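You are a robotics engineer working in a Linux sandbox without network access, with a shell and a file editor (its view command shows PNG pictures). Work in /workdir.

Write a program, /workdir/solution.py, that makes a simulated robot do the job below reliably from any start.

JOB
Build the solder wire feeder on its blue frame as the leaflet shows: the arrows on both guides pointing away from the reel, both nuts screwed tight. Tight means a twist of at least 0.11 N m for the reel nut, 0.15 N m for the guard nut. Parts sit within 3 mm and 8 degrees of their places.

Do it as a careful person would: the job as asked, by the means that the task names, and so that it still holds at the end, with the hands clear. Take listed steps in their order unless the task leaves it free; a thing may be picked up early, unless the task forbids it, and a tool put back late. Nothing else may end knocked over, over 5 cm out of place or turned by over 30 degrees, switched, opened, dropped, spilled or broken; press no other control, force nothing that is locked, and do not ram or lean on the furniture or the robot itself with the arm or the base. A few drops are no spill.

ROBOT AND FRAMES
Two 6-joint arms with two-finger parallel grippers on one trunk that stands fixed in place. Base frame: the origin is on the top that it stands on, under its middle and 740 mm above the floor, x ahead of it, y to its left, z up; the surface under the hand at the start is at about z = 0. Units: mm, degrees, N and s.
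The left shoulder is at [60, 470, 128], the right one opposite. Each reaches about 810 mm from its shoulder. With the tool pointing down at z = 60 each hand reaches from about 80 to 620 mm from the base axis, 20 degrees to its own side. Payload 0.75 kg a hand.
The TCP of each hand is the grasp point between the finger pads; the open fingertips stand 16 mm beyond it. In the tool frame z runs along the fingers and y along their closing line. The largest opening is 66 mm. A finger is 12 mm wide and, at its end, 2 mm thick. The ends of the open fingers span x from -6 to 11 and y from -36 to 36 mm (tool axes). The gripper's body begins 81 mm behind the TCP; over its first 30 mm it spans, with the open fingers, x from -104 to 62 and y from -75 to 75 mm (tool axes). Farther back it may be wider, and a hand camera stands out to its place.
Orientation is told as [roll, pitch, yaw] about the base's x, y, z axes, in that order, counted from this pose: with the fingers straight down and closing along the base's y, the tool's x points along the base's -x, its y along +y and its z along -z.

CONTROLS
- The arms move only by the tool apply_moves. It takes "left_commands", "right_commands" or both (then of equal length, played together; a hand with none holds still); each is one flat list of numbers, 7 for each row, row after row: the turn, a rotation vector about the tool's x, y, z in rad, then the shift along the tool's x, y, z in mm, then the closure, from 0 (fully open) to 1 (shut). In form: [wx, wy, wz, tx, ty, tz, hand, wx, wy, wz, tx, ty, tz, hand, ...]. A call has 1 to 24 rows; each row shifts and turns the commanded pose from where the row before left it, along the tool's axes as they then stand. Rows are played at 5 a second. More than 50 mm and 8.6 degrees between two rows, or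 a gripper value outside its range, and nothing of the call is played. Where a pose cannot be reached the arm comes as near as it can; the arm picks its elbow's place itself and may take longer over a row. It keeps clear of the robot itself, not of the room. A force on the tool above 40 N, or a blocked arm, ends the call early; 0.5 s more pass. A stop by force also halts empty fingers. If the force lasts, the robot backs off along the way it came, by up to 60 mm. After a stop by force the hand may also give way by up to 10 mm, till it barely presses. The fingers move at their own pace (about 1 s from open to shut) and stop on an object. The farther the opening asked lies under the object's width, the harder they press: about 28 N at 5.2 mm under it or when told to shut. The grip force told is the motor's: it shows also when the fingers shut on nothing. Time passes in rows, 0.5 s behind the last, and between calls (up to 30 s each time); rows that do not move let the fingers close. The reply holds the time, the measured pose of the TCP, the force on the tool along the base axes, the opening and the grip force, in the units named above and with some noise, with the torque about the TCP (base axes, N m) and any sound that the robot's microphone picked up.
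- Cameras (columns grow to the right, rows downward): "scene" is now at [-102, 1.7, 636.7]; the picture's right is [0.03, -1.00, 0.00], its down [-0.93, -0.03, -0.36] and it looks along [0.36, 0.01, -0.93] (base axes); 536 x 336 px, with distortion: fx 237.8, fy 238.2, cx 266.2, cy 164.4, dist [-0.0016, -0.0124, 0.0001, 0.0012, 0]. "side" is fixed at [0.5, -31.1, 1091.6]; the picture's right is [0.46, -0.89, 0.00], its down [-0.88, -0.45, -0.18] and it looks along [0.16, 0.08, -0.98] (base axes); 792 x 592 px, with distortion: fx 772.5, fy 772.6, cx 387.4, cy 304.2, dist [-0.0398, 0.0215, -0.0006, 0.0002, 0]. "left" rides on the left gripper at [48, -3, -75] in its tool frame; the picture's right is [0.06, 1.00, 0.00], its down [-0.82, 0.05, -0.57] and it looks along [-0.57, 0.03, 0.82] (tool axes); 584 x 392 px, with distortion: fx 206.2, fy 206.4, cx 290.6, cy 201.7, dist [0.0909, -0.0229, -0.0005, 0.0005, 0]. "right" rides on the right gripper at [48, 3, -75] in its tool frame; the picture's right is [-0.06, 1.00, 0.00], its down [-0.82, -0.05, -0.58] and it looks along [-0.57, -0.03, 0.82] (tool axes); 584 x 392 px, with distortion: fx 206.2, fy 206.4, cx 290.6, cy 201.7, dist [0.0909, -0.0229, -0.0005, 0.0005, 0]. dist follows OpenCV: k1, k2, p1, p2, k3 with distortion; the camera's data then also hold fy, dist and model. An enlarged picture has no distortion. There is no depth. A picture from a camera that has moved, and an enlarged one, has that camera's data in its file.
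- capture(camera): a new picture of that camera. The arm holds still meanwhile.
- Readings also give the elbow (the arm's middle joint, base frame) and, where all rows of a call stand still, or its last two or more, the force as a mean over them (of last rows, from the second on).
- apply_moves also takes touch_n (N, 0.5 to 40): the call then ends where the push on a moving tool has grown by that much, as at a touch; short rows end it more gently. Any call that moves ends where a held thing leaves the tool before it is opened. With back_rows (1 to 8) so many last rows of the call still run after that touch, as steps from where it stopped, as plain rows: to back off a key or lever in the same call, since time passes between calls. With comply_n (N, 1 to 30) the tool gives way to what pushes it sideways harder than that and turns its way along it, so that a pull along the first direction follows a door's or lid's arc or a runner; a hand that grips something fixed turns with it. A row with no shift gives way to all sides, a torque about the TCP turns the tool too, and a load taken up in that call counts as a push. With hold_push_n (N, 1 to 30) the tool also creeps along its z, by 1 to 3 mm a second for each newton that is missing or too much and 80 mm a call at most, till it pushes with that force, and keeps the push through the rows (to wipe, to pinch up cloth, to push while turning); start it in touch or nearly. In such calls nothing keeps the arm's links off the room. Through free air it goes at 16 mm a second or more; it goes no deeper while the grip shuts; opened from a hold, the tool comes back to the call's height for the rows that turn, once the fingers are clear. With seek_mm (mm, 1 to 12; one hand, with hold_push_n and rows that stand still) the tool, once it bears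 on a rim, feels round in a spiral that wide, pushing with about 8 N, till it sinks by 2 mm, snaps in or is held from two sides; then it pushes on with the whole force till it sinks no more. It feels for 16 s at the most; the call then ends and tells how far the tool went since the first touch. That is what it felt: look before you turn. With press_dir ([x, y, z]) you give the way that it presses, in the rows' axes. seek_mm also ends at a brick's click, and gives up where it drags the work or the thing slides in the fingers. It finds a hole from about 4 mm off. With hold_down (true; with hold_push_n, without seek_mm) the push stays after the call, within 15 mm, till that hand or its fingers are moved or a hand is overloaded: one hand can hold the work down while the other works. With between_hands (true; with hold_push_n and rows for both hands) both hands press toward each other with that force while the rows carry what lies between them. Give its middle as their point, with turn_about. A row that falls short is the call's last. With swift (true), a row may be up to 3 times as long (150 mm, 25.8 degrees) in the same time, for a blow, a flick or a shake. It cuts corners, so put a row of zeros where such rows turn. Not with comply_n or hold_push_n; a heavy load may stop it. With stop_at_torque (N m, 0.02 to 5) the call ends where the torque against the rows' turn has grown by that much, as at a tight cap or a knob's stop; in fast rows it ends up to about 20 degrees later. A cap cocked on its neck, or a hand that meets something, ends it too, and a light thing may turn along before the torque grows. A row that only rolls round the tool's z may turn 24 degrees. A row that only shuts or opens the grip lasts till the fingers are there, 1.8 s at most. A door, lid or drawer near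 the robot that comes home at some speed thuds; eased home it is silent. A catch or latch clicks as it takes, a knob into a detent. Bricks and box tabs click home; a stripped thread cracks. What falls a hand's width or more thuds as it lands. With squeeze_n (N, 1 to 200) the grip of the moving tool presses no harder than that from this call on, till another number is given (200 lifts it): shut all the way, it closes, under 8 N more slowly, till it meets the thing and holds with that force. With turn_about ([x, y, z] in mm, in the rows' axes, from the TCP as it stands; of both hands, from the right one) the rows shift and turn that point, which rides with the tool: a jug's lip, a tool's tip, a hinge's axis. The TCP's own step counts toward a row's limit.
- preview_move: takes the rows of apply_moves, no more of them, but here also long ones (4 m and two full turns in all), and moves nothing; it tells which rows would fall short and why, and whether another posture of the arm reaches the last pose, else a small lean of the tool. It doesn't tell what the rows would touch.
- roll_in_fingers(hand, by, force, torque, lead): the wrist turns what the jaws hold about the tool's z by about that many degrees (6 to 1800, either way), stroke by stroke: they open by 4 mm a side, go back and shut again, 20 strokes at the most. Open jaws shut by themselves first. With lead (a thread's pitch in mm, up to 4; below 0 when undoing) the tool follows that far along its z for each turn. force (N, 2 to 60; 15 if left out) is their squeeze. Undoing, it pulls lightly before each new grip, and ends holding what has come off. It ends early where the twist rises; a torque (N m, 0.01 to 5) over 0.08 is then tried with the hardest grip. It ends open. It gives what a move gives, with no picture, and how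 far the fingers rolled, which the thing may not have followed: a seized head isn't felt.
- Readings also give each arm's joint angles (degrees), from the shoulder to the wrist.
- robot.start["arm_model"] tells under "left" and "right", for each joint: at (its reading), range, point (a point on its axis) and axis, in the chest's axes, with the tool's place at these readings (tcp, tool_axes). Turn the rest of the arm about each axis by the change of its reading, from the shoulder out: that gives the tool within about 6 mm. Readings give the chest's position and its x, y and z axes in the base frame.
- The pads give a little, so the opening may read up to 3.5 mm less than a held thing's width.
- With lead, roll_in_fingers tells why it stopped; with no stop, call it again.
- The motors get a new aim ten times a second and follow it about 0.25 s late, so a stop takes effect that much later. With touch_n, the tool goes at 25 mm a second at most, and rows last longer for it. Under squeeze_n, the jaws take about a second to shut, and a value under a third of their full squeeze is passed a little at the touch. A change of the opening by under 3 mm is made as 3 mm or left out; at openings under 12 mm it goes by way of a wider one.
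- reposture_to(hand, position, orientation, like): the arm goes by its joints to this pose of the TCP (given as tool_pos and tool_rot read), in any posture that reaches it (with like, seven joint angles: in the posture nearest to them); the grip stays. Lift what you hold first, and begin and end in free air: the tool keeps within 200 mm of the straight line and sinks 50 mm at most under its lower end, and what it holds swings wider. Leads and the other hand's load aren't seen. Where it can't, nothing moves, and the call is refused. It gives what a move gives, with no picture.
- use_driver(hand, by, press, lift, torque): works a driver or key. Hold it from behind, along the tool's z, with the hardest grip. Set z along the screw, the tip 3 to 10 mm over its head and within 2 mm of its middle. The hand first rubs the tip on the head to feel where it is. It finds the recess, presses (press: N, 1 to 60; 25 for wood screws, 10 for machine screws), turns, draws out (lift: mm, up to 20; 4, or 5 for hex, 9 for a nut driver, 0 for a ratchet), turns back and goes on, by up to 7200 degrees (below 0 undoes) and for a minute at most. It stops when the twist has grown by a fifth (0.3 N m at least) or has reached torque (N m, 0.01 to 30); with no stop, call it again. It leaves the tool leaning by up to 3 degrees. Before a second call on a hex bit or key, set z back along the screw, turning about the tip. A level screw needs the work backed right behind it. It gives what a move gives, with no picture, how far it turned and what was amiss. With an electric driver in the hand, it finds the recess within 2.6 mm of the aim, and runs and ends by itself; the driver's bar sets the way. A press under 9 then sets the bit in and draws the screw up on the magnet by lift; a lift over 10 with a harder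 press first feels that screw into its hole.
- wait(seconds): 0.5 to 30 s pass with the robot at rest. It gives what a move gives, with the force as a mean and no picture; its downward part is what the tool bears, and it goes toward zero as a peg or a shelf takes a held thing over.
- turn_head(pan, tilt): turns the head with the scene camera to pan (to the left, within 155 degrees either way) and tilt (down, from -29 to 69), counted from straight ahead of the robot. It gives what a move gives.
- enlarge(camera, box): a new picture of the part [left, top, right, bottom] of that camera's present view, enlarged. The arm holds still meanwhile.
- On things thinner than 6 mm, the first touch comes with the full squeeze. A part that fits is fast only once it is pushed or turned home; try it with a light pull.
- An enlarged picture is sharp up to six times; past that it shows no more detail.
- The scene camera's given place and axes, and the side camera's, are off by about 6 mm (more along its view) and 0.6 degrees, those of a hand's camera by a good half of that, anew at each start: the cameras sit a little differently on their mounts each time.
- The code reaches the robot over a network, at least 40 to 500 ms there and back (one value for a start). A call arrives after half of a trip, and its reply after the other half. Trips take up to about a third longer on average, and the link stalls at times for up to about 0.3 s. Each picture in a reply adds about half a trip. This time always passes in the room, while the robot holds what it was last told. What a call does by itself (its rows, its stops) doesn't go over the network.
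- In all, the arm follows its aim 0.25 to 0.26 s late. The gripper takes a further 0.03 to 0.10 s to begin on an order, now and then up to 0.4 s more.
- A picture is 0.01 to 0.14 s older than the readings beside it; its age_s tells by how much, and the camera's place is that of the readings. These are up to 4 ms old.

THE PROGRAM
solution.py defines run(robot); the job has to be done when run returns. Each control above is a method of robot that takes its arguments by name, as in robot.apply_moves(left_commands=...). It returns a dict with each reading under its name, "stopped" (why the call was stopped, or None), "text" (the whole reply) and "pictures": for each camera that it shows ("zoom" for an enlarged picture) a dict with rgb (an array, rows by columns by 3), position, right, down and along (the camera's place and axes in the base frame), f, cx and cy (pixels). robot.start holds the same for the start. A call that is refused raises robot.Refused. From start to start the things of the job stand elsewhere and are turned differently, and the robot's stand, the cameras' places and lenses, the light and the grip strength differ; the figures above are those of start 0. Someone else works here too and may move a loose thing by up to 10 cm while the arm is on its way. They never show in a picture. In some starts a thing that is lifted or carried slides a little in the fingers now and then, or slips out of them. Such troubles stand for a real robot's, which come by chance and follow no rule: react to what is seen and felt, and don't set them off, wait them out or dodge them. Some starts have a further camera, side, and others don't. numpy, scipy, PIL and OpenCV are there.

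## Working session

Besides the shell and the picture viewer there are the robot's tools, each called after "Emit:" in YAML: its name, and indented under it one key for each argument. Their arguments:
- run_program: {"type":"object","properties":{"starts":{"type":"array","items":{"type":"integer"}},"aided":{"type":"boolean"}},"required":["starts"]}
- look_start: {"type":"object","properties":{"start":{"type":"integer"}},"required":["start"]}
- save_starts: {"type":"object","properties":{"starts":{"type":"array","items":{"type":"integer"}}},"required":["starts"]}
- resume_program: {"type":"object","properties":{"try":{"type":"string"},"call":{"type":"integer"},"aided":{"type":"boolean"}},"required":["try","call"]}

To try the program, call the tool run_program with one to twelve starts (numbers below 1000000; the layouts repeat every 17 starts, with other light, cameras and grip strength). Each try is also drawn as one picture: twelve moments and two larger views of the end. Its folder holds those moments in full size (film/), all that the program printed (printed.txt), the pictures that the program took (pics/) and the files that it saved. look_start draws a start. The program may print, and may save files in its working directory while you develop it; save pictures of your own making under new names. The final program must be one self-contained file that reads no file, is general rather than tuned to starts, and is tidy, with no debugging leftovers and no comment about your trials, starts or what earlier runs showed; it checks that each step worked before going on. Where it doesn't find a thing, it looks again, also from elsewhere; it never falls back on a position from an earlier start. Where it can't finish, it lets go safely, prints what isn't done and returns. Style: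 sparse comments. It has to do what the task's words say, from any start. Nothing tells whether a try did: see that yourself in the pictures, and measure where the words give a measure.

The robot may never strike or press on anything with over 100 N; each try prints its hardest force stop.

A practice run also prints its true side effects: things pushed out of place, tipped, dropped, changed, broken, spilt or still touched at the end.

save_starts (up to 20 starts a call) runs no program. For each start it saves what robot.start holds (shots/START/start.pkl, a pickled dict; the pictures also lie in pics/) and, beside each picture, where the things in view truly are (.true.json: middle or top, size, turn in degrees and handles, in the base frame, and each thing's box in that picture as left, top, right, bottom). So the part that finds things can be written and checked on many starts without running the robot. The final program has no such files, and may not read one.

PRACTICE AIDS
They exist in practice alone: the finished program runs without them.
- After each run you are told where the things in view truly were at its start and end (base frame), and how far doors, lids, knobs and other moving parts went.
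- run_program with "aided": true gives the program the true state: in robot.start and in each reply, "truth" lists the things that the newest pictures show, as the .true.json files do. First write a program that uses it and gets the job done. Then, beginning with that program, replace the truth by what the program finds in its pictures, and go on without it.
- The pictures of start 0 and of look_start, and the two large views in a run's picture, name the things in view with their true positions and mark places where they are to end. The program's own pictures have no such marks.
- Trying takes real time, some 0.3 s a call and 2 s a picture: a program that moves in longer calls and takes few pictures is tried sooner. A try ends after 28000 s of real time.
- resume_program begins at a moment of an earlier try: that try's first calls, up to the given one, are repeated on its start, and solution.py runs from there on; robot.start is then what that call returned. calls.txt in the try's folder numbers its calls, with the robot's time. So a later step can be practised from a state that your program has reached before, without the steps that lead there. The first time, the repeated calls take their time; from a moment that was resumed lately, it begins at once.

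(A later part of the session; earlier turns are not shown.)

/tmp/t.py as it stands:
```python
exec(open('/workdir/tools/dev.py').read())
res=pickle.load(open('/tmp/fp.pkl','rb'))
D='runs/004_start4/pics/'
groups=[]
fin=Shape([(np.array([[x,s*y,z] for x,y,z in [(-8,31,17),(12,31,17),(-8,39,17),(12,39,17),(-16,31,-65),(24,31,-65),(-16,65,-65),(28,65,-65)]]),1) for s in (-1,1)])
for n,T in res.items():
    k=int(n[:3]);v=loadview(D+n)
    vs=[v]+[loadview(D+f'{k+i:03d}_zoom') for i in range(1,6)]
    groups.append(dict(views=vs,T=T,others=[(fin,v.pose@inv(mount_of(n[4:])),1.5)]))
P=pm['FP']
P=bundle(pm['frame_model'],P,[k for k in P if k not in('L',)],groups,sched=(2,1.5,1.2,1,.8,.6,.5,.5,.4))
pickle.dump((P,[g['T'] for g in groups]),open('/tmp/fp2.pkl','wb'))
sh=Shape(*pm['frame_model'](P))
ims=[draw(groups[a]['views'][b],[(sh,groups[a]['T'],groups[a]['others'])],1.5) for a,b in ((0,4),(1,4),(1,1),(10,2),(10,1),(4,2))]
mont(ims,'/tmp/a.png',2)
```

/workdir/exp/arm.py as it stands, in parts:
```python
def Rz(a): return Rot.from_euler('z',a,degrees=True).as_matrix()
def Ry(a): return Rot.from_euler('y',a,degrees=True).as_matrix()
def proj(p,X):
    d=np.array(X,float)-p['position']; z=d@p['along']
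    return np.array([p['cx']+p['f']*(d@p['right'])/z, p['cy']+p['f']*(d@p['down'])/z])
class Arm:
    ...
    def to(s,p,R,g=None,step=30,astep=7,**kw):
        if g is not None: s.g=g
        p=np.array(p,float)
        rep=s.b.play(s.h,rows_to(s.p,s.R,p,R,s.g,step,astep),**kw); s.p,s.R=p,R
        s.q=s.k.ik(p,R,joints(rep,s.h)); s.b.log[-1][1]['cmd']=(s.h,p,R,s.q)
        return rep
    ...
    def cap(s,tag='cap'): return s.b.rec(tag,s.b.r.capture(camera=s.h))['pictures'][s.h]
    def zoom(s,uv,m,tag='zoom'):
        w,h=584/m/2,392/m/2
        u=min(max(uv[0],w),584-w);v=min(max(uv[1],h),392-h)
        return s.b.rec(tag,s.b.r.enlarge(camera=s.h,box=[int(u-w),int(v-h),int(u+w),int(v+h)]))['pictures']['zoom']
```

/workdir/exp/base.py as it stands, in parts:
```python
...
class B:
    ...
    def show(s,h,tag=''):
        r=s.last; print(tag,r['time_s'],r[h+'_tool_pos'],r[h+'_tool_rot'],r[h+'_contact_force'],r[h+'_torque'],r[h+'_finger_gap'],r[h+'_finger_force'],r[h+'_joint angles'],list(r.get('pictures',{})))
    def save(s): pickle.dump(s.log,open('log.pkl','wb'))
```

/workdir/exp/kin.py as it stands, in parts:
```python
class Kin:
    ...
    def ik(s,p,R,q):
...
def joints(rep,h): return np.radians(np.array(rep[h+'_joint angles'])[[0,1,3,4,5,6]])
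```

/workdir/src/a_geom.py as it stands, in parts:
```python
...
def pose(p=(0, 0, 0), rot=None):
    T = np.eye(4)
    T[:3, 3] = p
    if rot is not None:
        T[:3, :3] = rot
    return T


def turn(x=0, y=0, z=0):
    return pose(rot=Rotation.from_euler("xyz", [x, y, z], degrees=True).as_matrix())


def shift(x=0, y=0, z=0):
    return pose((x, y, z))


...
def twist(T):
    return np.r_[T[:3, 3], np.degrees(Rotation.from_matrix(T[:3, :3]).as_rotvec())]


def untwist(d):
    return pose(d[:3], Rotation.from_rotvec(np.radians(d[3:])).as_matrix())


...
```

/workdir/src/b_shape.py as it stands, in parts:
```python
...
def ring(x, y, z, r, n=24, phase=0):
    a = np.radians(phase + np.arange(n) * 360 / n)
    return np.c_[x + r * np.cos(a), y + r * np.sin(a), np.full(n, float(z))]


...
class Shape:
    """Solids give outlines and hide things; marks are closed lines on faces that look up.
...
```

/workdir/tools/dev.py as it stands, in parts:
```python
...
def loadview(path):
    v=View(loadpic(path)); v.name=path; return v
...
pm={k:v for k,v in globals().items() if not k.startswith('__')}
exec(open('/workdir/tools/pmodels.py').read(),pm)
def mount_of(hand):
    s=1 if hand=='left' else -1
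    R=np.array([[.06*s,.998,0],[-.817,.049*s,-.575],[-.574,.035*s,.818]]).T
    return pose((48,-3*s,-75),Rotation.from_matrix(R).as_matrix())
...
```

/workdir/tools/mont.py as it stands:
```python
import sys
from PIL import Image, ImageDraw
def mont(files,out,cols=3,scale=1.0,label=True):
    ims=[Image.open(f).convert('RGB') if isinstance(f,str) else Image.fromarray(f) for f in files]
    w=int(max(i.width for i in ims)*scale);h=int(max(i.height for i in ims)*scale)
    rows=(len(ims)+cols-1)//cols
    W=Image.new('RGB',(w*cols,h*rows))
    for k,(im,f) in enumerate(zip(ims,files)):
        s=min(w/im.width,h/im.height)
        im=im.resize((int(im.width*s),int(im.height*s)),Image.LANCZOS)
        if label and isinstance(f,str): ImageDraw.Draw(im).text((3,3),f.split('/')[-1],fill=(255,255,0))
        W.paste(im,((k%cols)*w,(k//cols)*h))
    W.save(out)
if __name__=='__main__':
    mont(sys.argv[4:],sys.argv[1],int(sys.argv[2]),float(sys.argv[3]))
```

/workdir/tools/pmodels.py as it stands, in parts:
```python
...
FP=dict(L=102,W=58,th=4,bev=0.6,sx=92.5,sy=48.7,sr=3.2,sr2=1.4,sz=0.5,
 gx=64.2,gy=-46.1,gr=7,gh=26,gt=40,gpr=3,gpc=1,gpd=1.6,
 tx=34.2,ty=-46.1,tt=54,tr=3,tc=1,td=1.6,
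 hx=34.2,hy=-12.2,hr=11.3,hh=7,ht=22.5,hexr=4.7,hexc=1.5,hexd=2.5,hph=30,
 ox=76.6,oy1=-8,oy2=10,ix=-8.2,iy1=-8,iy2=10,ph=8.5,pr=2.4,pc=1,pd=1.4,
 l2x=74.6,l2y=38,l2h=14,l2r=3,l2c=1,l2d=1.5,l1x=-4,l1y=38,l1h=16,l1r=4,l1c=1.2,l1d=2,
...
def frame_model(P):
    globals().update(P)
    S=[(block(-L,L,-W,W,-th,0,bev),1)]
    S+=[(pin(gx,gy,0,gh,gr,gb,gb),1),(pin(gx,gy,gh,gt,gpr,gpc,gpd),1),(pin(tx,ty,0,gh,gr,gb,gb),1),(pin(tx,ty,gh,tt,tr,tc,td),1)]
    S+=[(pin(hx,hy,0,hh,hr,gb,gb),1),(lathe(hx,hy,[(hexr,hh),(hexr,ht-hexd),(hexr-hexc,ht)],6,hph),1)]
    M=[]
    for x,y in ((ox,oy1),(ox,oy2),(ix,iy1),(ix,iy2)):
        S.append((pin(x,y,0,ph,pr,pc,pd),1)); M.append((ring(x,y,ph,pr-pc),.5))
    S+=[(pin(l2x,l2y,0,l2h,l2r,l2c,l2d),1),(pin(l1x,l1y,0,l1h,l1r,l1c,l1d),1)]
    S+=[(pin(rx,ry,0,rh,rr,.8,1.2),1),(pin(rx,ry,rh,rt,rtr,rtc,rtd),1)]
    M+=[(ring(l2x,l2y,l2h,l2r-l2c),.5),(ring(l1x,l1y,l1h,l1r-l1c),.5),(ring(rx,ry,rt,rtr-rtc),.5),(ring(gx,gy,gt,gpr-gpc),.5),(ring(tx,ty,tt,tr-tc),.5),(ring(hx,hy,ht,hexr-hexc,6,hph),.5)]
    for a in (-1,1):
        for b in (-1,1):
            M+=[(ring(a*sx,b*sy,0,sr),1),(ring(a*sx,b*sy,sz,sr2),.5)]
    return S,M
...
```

View /tmp/a.png

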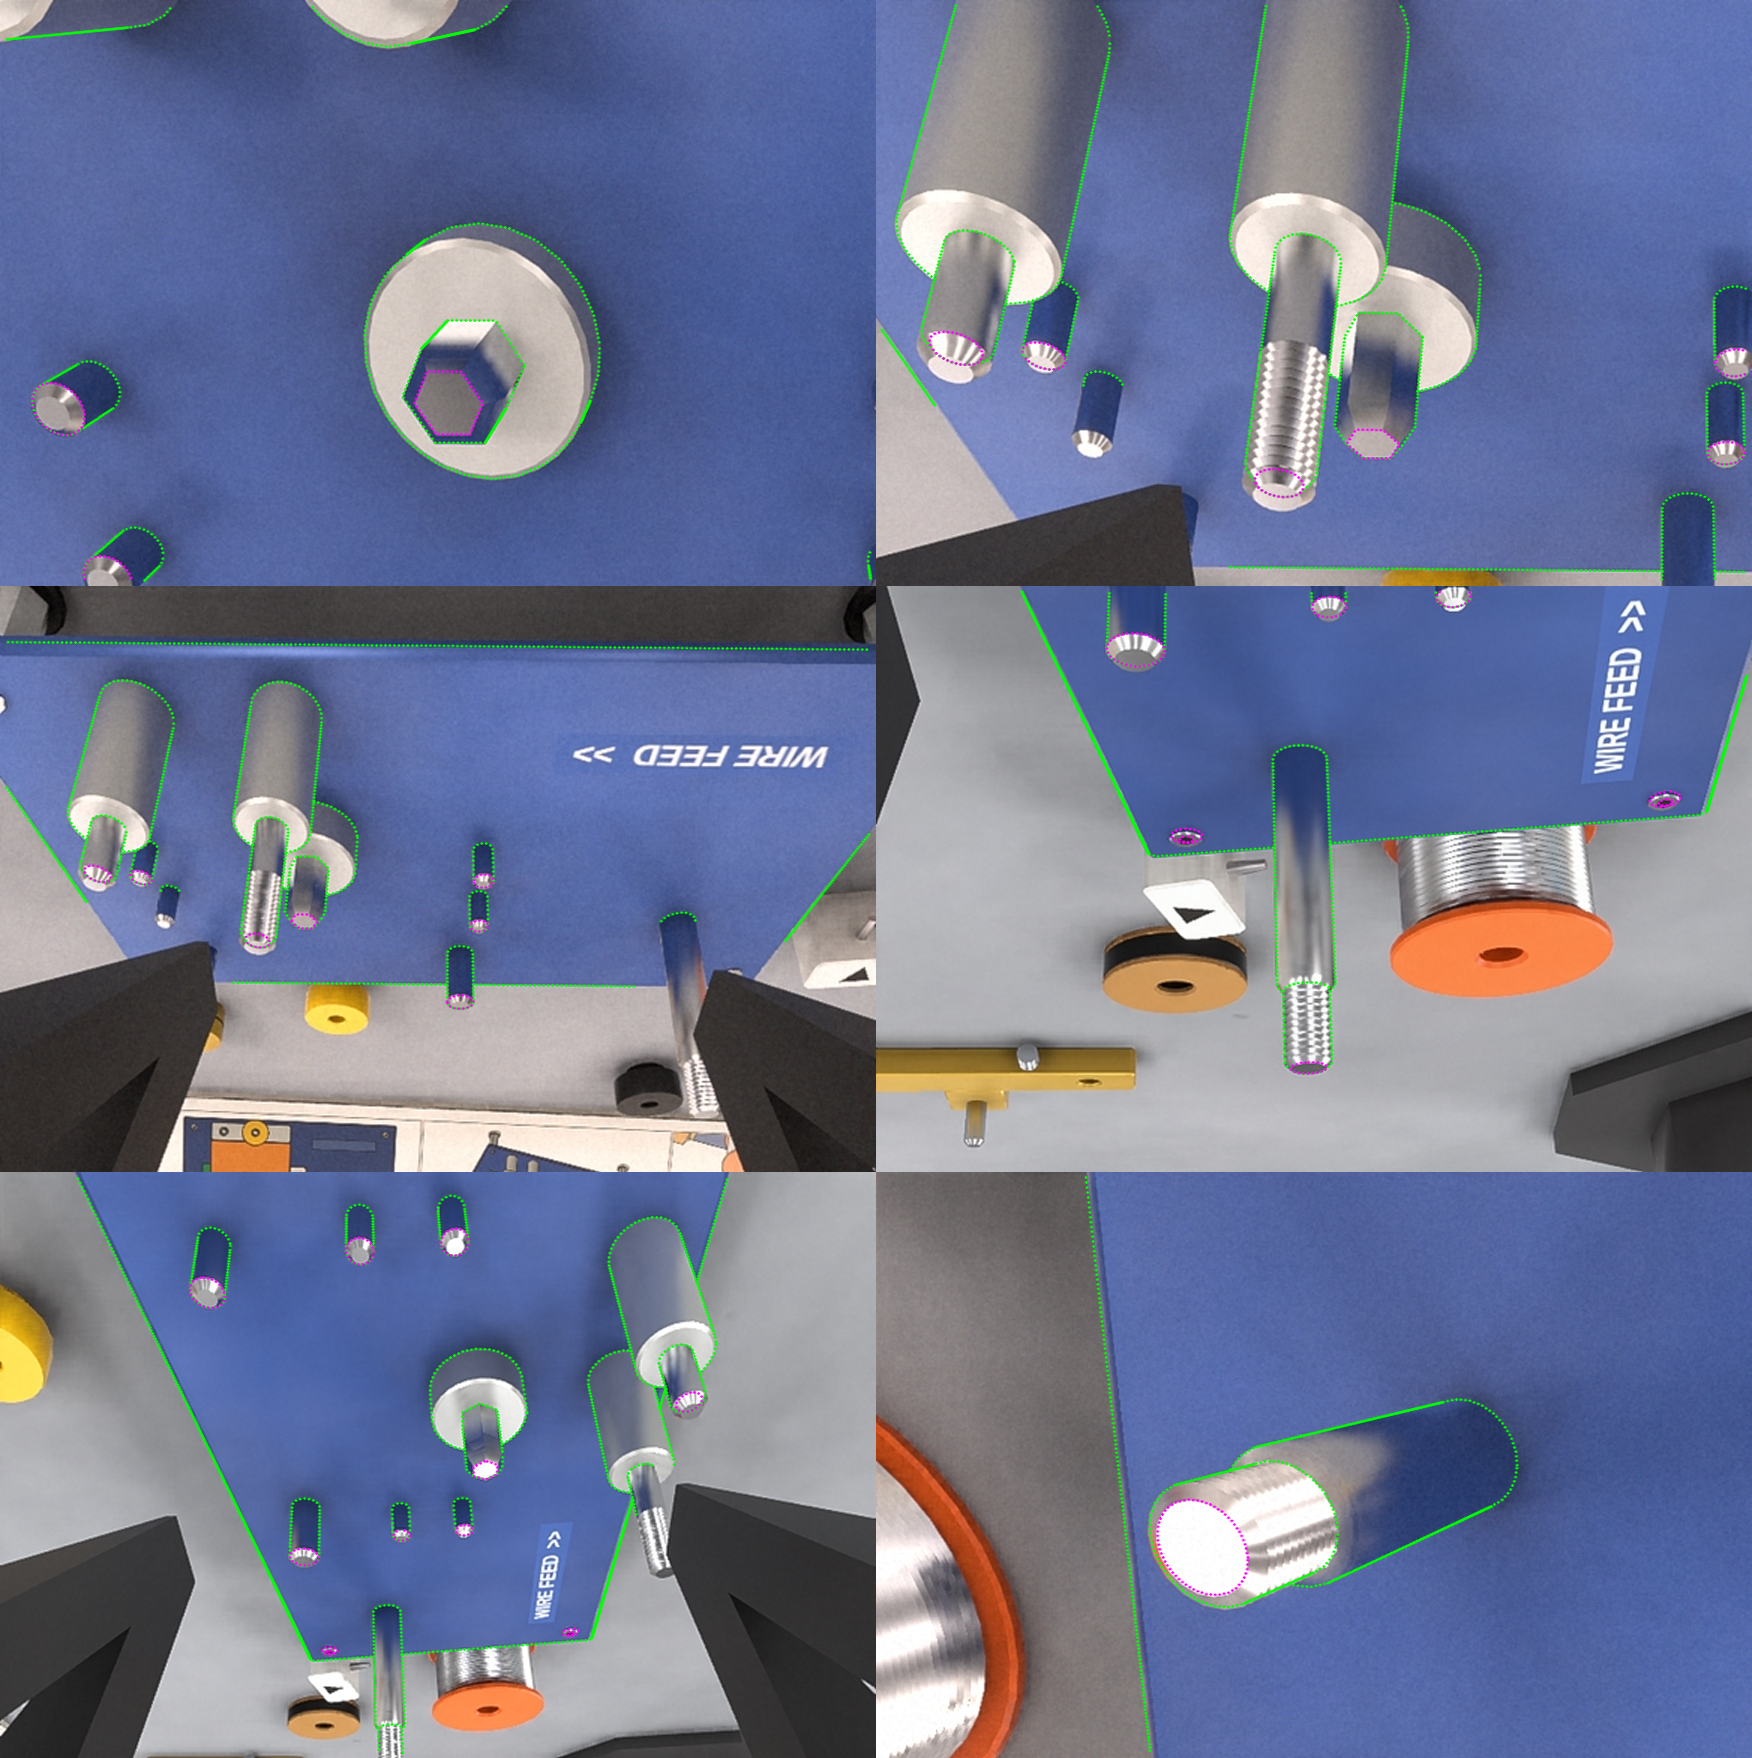

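```bash
cd /workdir; python3 - <<'EOF'
s=open('tools/pmodels.py').read()
s=s.replace("    for a in (-1,1):\n        for b","    M+=[(ring(x,y,ph-pd,pr+.02),.5) for x,y in ((ox,oy1),(ox,oy2),(ix,iy1),(ix,iy2))]+[(ring(l2x,l2y,l2h-l2d,l2r+.02),.5),(ring(l1x,l1y,l1h-l1d,l1r+.02),.5),(ring(gx,gy,gt-gpd,gpr+.02),.5)]\n    for a in (-1,1):\n        for b")
s=s.replace("ring(a*sx,b*sy,0,sr)","ring(a*sx,b*sy,sz0,sr)")
s+="""
FP.update(L=102,W=58,th=5,bev=.8,sx=92,sy=48,sr=3.1,sr2=1.4,sz=.75,sz0=0.2,gx=64,gy=-45,gr=7,gh=30,gt=42,gpr=3,gpc=1,gpd=1.3,tx=34,ty=-45,tt=56,tr=3,tc=1,td=1.2,hx=34,hy=-11.4,hr=11,hh=10,ht=25.5,hexr=4.62,hexc=1.57,hexd=2.5,hph=0,ox=76,oy1=-7,oy2=10,ix=-8,iy1=-7,iy2=11,ph=11,pr=2.5,pc=1,pd=1.3,l2x=74,l2y=38,l2h=15.7,l2r=3,l2c=1,l2d=1.4,l1x=-4,l1y=38,l1h=19,l1r=4,l1c=1.2,l1d=1.6,rx=-66,ry=22,rr=5,rh=45.6,rt=59.3,rtr=4,rtc=1,rtd=1,gb=.7)
"""
open('tools/pmodels.py','w').write(s)
s=open('/tmp/t.py').read()
s=s.replace("res=pickle.load(open('/tmp/fp.pkl','rb'))","res=pickle.load(open('/tmp/fp.pkl','rb'));res=dict(zip(res,pickle.load(open('/tmp/fp2.pkl','rb'))[1]))").replace("'/tmp/fp2.pkl','wb'","'/tmp/fp3.pkl','wb'").replace("not in('L',)","not in('l2x',)").replace("(2,1.5,1.2,1,.8,.6,.5,.5,.4)","(.8,.6,.5,.5,.4,.4)").replace("((0,4),(1,4),(1,1),(10,2),(10,1),(4,2))","((1,4),(10,1))")
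open('/tmp/t.py','w').write(s)
EOF
python3 /tmp/t.py
```

```text
L=102.09(0.04) W=57.99(0.03) th=5.14(0.06) bev=1.56(0.05) sx=92.13(0.04) sy=48.06(0.03) sr=3.08(0.02) sr2=1.40(0.04) sz=1.10(0.08) gx=63.99(0.02) gy=-45.06(0.02) gr=7.01(0.01) gh=30.03(0.04) gt=43.08(0.06) gpr=2.97(0.01) gpc=1.17(0.04) gpd=1.65(0.07) tx=33.95(0.02) ty=-45.03(0.02) tt=56.06(0.05) tr=2.97(0.01) tc=0.97(0.03) td=0.94(0.09) hx=33.95(0.02) hy=-11.39(0.01) hr=11.00(0.01) hh=10.04(0.04) ht=25.55(0.04) hexr=4.63(0.01) hexc=1.58(0.02) hexd=2.51(0.06) hph=-0.29(0.23) ox=76.01(0.02) oy1=-7.02(0.02) oy2=10.01(0.02) ix=-8.11(0.02) iy1=-6.96(0.02) iy2=11.06(0.02) ph=11.05(0.03) pr=2.45(0.01) pc=0.92(0.01) pd=1.39(0.03) l2y=38.06(0.02) l2h=16.03(0.07) l2r=2.98(0.01) l2c=1.18(0.04) l2d=1.66(0.09) l1x=-4.09(0.02) l1y=38.09(0.02) l1h=19.08(0.05) l1r=3.95(0.01) l1c=1.14(0.03) l1d=1.72(0.06) rx=-66.13(0.04) ry=22.07(0.02) rr=4.99(0.01) rh=45.70(0.06) rt=59.37(0.05) rtr=3.96(0.01) rtc=0.96(0.03) rtd=0.97(0.09) gb=0.67(0.04) sz0=0.72(0.04)
```

View /tmp/a.png

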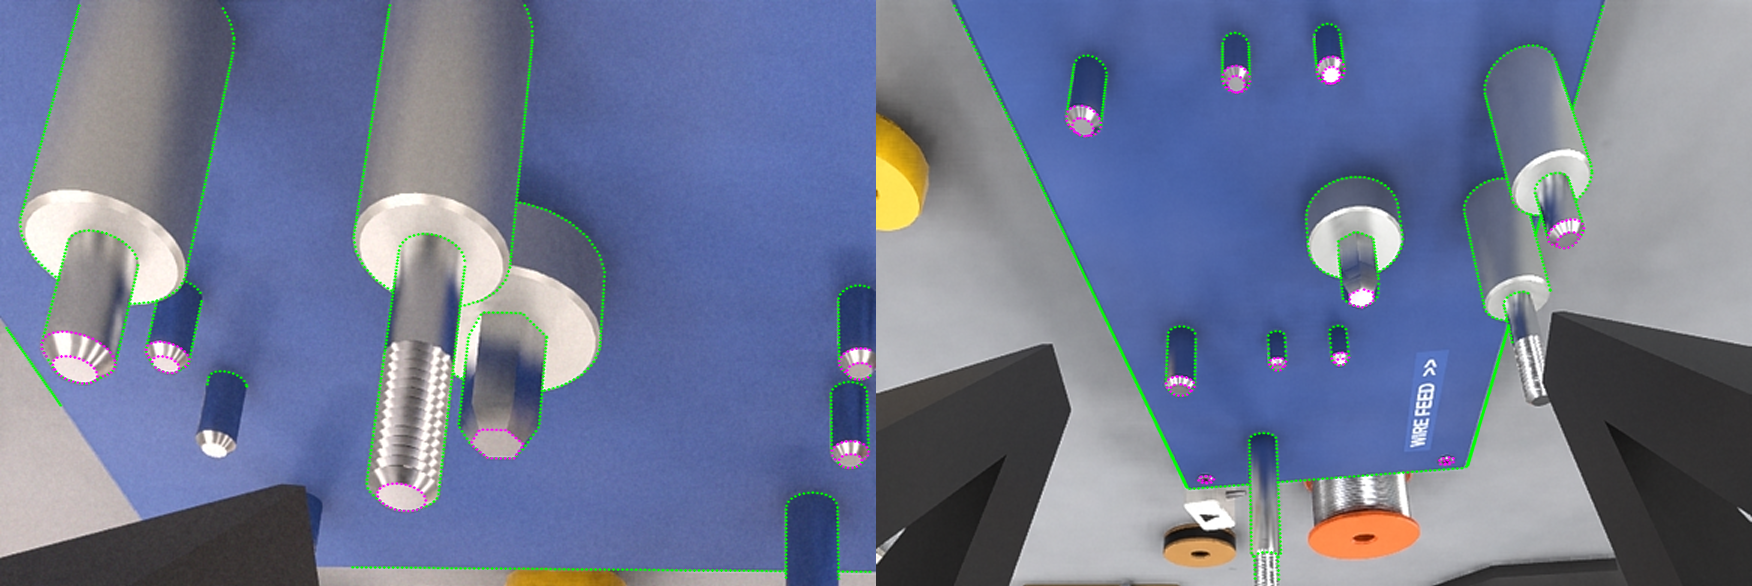

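```bash
cd /workdir; cat > /tmp/t2.py <<'EOF'
exec(open('/workdir/tools/dev.py').read())
Rot=Rotation
exec(open('exp/kin.py').read())
R0=DOWN[:3,:3]
P,Ts=pickle.load(open('/tmp/fp3.pkl','rb'))
sh=Shape(*pm['frame_model'](P))
st=pickle.load(open('shots/4/start.pkl','rb'));k=Kin(st,'left')
L=pickle.load(open('runs/004_start4/log.pkl','rb'))
def tp(r,h): return pose(r[h+'_tool_pos'])@turn(*r[h+'_tool_rot'])@DOWN
def cp(c): return pose(c['position'],Rotation.from_matrix(np.array([c['right'],c['down'],c['along']]).T).as_matrix())
ms=[twist(inv(mount_of('left'))@inv(tp(L[i-1][1],'left'))@cp(d['pictures']['left'])) for i,(t,d) in enumerate(L) if 'left' in d['pictures']]
print(np.mean(ms,0),np.std(ms,0)); M=mount_of('left')@untwist(np.mean(ms,0))
fin=Shape([(np.array([[x,s*y,z] for x,y,z in [(-8,31,17),(12,31,17),(-8,39,17),(12,39,17),(-16,31,-65),(24,31,-65),(-16,65,-65),(28,65,-65)]]),1) for s in (-1,1)])
files=sorted(glob.glob('runs/004_start4/pics/*_left.png'))[1:]
F=shift(223,63,32)@turn(z=-88)
T=Ts[7];j=0
for i,(t,d) in enumerate(L):
    if 'left' not in d['pictures']: continue
    v=loadview(files[j]); 
    if j<8: T=Ts[j]
    j+=1
    tool=v.pose@inv(M)
    f=Fit(sh,[v],T,[8,8,8,4,4,4],axes=v.pose,others=[(fin,tool,1.5)],reach=(3,1.5,1,.6));T=f.pose
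    true=F@inv(T)@tool
    q0=joints(L[i-1][1],'left');qr=k.ik(tool[:3,3],tool[:3,:3],q0);qt=k.ik(true[:3,3],true[:3,:3],q0);qc=L[i-1][1]['cmd'][3]
    if j==8:qz=qc
    print(t,f'{f.score:.2f}',np.degrees(qc-qz)[0].round(2) if j>=8 else '','c-r',np.degrees(qc-qr),'t-r',np.degrees(qt-qr))
EOF
python3 /tmp/t2.py
```

```text
[-0.45 -0.51  0.08  0.01 -0.05 -0.05] [0.51 0.46 0.37 0.06 0.06 0.05]
cap 0.57  c-r [ 0.06 -0.17  0.33  0.6  -0.69  0.24] t-r [ 0.24  1.25 -0.69 -1.72  0.33  0.14]
cap 0.52  c-r [ 0.23 -0.99  0.69  0.42 -0.08  0.52] t-r [-0.1   0.98 -0.29 -1.79  0.13  0.5 ]
cap 0.58  c-r [-0.3   0.19 -0.39  0.95  0.34 -0.51] t-r [ 1.24  0.36  0.94 -1.28 -1.73  0.73]
cap 0.54  c-r [ 0.05  0.19 -0.85  0.85  0.51 -0.17] t-r [ 0.74 -0.05  1.3  -1.6  -1.24  0.78]
cap 0.58  c-r [-0.06 -0.22 -0.01  0.83 -0.05 -0.68] t-r [-0.   -0.69  2.15 -0.85 -1.27 -0.25]
cap 0.56  c-r [ 0.02 -0.37  0.29  0.81 -0.25  0.23] t-r [ 0.74 -0.09  1.4  -1.6  -1.39  0.74]
cap 0.59  c-r [ 0.02 -0.24  0.02  0.82  0.07  0.15] t-r [ 0.3   1.25 -0.72 -1.8   0.32  0.27]
cap 0.56 0.0 c-r [-0.12 -0.25  0.02  0.86 -0.16 -0.16] t-r [-0.62  0.74  0.04 -0.99  0.26 -0.98]
hyst 0.55 0.25 c-r [ 0.15 -0.46  0.38  0.88 -0.22  0.04] t-r [-0.63  0.74  0.08 -0.91  0.26 -0.94]
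hyst 0.56 0.5 c-r [-0.   -0.64  0.54  0.9   0.02 -0.03] t-r [-0.64  0.67  0.19 -0.92  0.18 -0.99]
hyst 0.56 0.75 c-r [ 0.07 -0.77  0.26  0.87  0.07  0.12] t-r [-0.59  0.71  0.13 -1.    0.21 -0.87]
hyst 0.55 1.0 c-r [ 0.05 -0.95  0.32  0.87 -0.2   0.16] t-r [-0.57  0.68  0.18 -1.04  0.18 -0.89]
hyst 0.57 1.25 c-r [ 0.15 -1.09  0.48  0.69 -0.03 -0.07] t-r [-0.6   0.71  0.09 -0.98  0.24 -0.95]
hyst 0.57 1.5 c-r [ 0.16 -1.22  0.46  0.95  0.22 -0.05] t-r [-0.57  0.67  0.2  -1.05  0.22 -0.91]
hyst 0.57 1.25 c-r [-0.09 -1.02  0.19  0.7  -0.04 -0.3 ] t-r [-0.56  0.66  0.23 -1.07  0.17 -0.86]
hyst 0.58 1.0 c-r [-0.3  -0.78 -0.14  0.62  0.05 -0.51] t-r [-0.54  0.68  0.17 -1.03  0.18 -0.88]
hyst 0.58 0.75 c-r [-0.29 -0.6  -0.15  0.57 -0.17 -0.6 ] t-r [-0.51  0.7   0.16 -1.06  0.18 -0.83]
hyst 0.57 0.5 c-r [-0.35 -0.48 -0.14  0.55 -0.26 -0.2 ] t-r [-0.58  0.62  0.29 -1.02  0.08 -0.86]
hyst 0.55 0.25 c-r [-0.26 -0.3  -0.23  0.51 -0.19 -0.18] t-r [-0.65  0.72  0.08 -0.87  0.25 -1.02]
hyst 0.56 0.0 c-r [-0.36 -0.08 -0.33  0.62 -0.39 -0.38] t-r [-0.64  0.76  0.02 -0.87  0.26 -0.98]
hyst 0.55 -0.25 c-r [-0.53 -0.13  0.1   0.73 -0.44 -0.62] t-r [-0.61  0.77 -0.01 -0.94  0.27 -0.91]
hyst 0.56 -0.5 c-r [-0.64 -0.02 -0.14  0.78  0.   -0.79] t-r [-0.61  0.78 -0.05 -0.93  0.31 -0.9 ]
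hyst 0.54 -0.75 c-r [-0.5  -0.15 -0.13  0.54 -0.28 -0.78] t-r [-0.63  0.81 -0.07 -0.86  0.34 -0.95]
hyst 0.54 -1.0 c-r [-0.44 -0.   -0.21  0.55 -0.27 -0.34] t-r [-0.58  0.8  -0.07 -0.95  0.3  -0.89]
hyst 0.55 -1.25 c-r [-0.44  0.07 -0.34  0.6  -0.22 -0.42] t-r [-0.54  0.81 -0.06 -1.03  0.28 -0.84]
hyst 0.55 -1.5 c-r [-0.41  0.09 -0.38  0.63 -0.21 -0.49] t-r [-0.53  0.77 -0.08 -1.01  0.36 -0.8 ]
hyst 0.54 -1.25 c-r [-0.18 -0.05 -0.12  0.89 -0.27 -0.26] t-r [-0.55  0.92 -0.25 -1.02  0.49 -0.86]
hyst 0.56 -1.0 c-r [ 0.09 -0.23  0.14  0.85 -0.28  0.02] t-r [-0.56  0.9  -0.22 -0.99  0.45 -0.86]
hyst 0.56 -0.75 c-r [ 0.24 -0.38  0.36  0.81 -0.24  0.26] t-r [-0.56  0.89 -0.18 -1.    0.42 -0.85]
hyst 0.56 -0.5 c-r [ 0.17 -0.62  0.35  0.77 -0.07  0.28] t-r [-0.61  0.8   0.   -0.91  0.26 -0.92]
hyst 0.56 -0.25 c-r [ 0.12 -0.79  0.3   0.73  0.14  0.34] t-r [-0.59  0.78 -0.01 -0.96  0.28 -0.91]
hyst 0.55 -0.0 c-r [ 0.15 -0.94  0.43  0.71 -0.01 -0.08] t-r [-0.61  0.78 -0.01 -0.93  0.29 -0.97]
hyst 0.55 0.25 c-r [ 0.02 -1.09  0.25  0.96  0.26 -0.2 ] t-r [-0.65  0.76  0.02 -0.85  0.24 -1.02]
hyst 0.56 0.5 c-r [ 0.16 -1.2   0.51  0.79  0.06  0.02] t-r [-0.6   0.71  0.11 -0.96  0.21 -0.92]
hyst 0.55 0.75 c-r [ 0.13 -1.1   0.44  0.66  0.    0.07] t-r [-0.58  0.71  0.11 -0.96  0.19 -0.94]
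hyst 0.57 1.0 c-r [-0.   -1.08  0.49  0.91 -0.12 -0.01] t-r [-0.55  0.67  0.19 -1.06  0.19 -0.85]
```

```bash
cd /workdir; cat exp/base.py exp/kin.py exp/arm.py - > solution.py <<'EOF'
def run(robot):
    b=B(robot); L=Arm(b,'left'); Rr=Arm(b,'right')
    tr={t['name']:t for t in robot.start['truth']}
    Rr.to([300,-350,250],R0)
    def views(A,names,yaws):
      for n in names:
        X=np.array(tr[n]['centre'])
        for yaw,pit in yaws:
            R=Rz(yaw)@R0@Ry(-pit)
            d=Rz(yaw)@np.array([1,0,0.])
            p=np.r_[X[:2],125]-d*(15 if pit==0 else 115)
            A.to(p,R,step=45,astep=8.4)
            c=A.cap(n); A.zoom(proj(c,X),min(5.0,240/max(tr[n]['size'])),n)
    views(L,['cork brake disc','pinch lever','wire reel','inlet guide','reel nut'],[(0,0),(0,30),(-80,30),(-150,0)])
    L.to([300,350,250],R0)
    views(Rr,['guard nut','drive roller','outlet guide','pinch roller','roller guard'],[(0,0),(0,30),(80,30),(150,0)])
    for g in (0,.3,.6,.8,1):
        Rr.to(Rr.p,Rr.R,g); Rr.to(Rr.p,Rr.R,g); b.show('right'); Rr.cap('fing'); Rr.zoom((280,200),2.5,'fing')
    b.save()
EOF
```

```text
(no output)
```

Emit:
run_program:
  starts: [4]
  aided: true

```text
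start 4: the program ran to its end; ended at 131 s after 142 calls; force stops 0; side effects: none; picture: runs/005_start4/film.png
truly, at the start (base frame, mm): feeder frame middle [223.0, 63.0, 46.0], turned -88.0 degrees; cork brake disc middle [292.0, 291.0, 6.0], turned -116.0 degrees; wire reel middle [201.0, 222.0, 18.0], turned -24.0 degrees; pinch lever middle [373.0, 377.0, 13.0], turned 170.0 degrees; drive roller middle [356.0, -42.0, 8.0], turned -6.0 degrees; pinch roller middle [194.0, -189.0, 8.0], turned 84.0 degrees; inlet guide middle [269.0, 202.0, 14.0], turned -170.0 degrees; outlet guide middle [228.0, -116.0, 14.0], turned -12.0 degrees; roller guard middle [309.0, -196.0, 7.0], turned -80.0 degrees; reel nut middle [410.0, 177.0, 10.0], turned 13.0 degrees; guard nut middle [329.0, 24.0, 10.0], turned 139.0 degrees; leaflet middle [557.0, 106.0, 133.0], turned -93.0 degrees; corner bracket middle [568.0, 505.0, 22.0], turned -92.0 degrees; terminal block middle [619.0, -298.0, 13.0], turned -95.0 degrees; corner bracket middle [613.0, 510.0, 22.0], turned -85.0 degrees; corner bracket middle [567.0, 558.0, 22.0], turned -89.0 degrees
truly, at the end (base frame, mm): feeder frame middle [223.0, 63.0, 46.0], turned -88.0 degrees; cork brake disc middle [292.0, 291.0, 6.0], turned -116.0 degrees; wire reel middle [201.0, 222.0, 18.0], turned -24.0 degrees; pinch lever middle [373.0, 377.0, 13.0], turned 170.0 degrees; drive roller middle [356.0, -42.0, 8.0], turned -6.0 degrees; pinch roller middle [194.0, -189.0, 8.0], turned 84.0 degrees; inlet guide middle [269.0, 202.0, 14.0], turned -170.0 degrees; outlet guide middle [228.0, -116.0, 14.0], turned -12.0 degrees; roller guard middle [309.0, -196.0, 7.0], turned -80.0 degrees; reel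 nut middle [410.0, 177.0, 10.0], turned 13.0 degrees; guard nut middle [329.0, 24.0, 10.0], turned 139.0 degrees; terminal block middle [619.0, -298.0, 13.0], turned -95.0 degrees; terminal block middle [622.0, -371.0, 13.0], turned -85.0 degrees; leaflet middle [557.0, 106.0, 133.0], turned -93.0 degrees; terminal block middle [617.0, -439.0, 13.0], turned -91.0 degrees; corner bracket middle [567.0, 558.0, 22.0], turned -89.0 degrees
 122.1 [320.8, -203.3, 126.1] [-0.5, -0.3, 149.6] [-2.9, -2.9, -1.1] [0.05, -0.02, -0.04] 65.9 0.1 [45.5, 5.3, 0.0, 103.3, 0.3, 71.0, -104.3] []
 124.1 [320.8, -203.1, 126.2] [-0.6, -0.2, 149.7] [-0.6, -0.4, 0.2] [-0.03, 0.01, -0.06] 46.0 0.0 [45.5, 5.3, 0.0, 103.2, 0.3, 70.9, -104.3] []
 126.2 [321.3, -202.3, 126.3] [-0.8, -0.2, 149.7] [-0.3, -1.1, 0.6] [-0.06, 0.04, -0.06] 26.0 0.1 [45.5, 5.3, 0.0, 103.2, 0.3, 70.8, -104.3] []
 128.2 [321.0, -202.5, 126.2] [-0.5, -0.3, 149.7] [-0.7, -1.3, -0.5] [0.02, 0.05, -0.01] 13.0 0.0 [45.5, 5.5, 0.0, 103.0, 0.3, 71.1, -104.3] []
 130.3 [321.4, -202.0, 126.3] [-0.6, -0.2, 149.7] [-0.5, -0.4, 0.6] [-0.05, 0.04, -0.03] 0.0 25.6 [45.6, 5.5, 0.0, 103.0, 0.3, 71.0, -104.3] []
```

```bash
cd /workdir; d=$(ls -d runs/* | tail -1); f=($d/pics/*zoom.png); python3 tools/mont.py /tmp/a.png 4 0.8 ${f[@]:0:20};  python3 tools/mont.py /tmp/b.png 4 0.8 ${f[@]:20:20}; python3 tools/mont.py /tmp/c.png 3 1 ${f[@]:40:5} $(ls $d/pics/*right.png | tail -1)
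```

```text
(no output)
```

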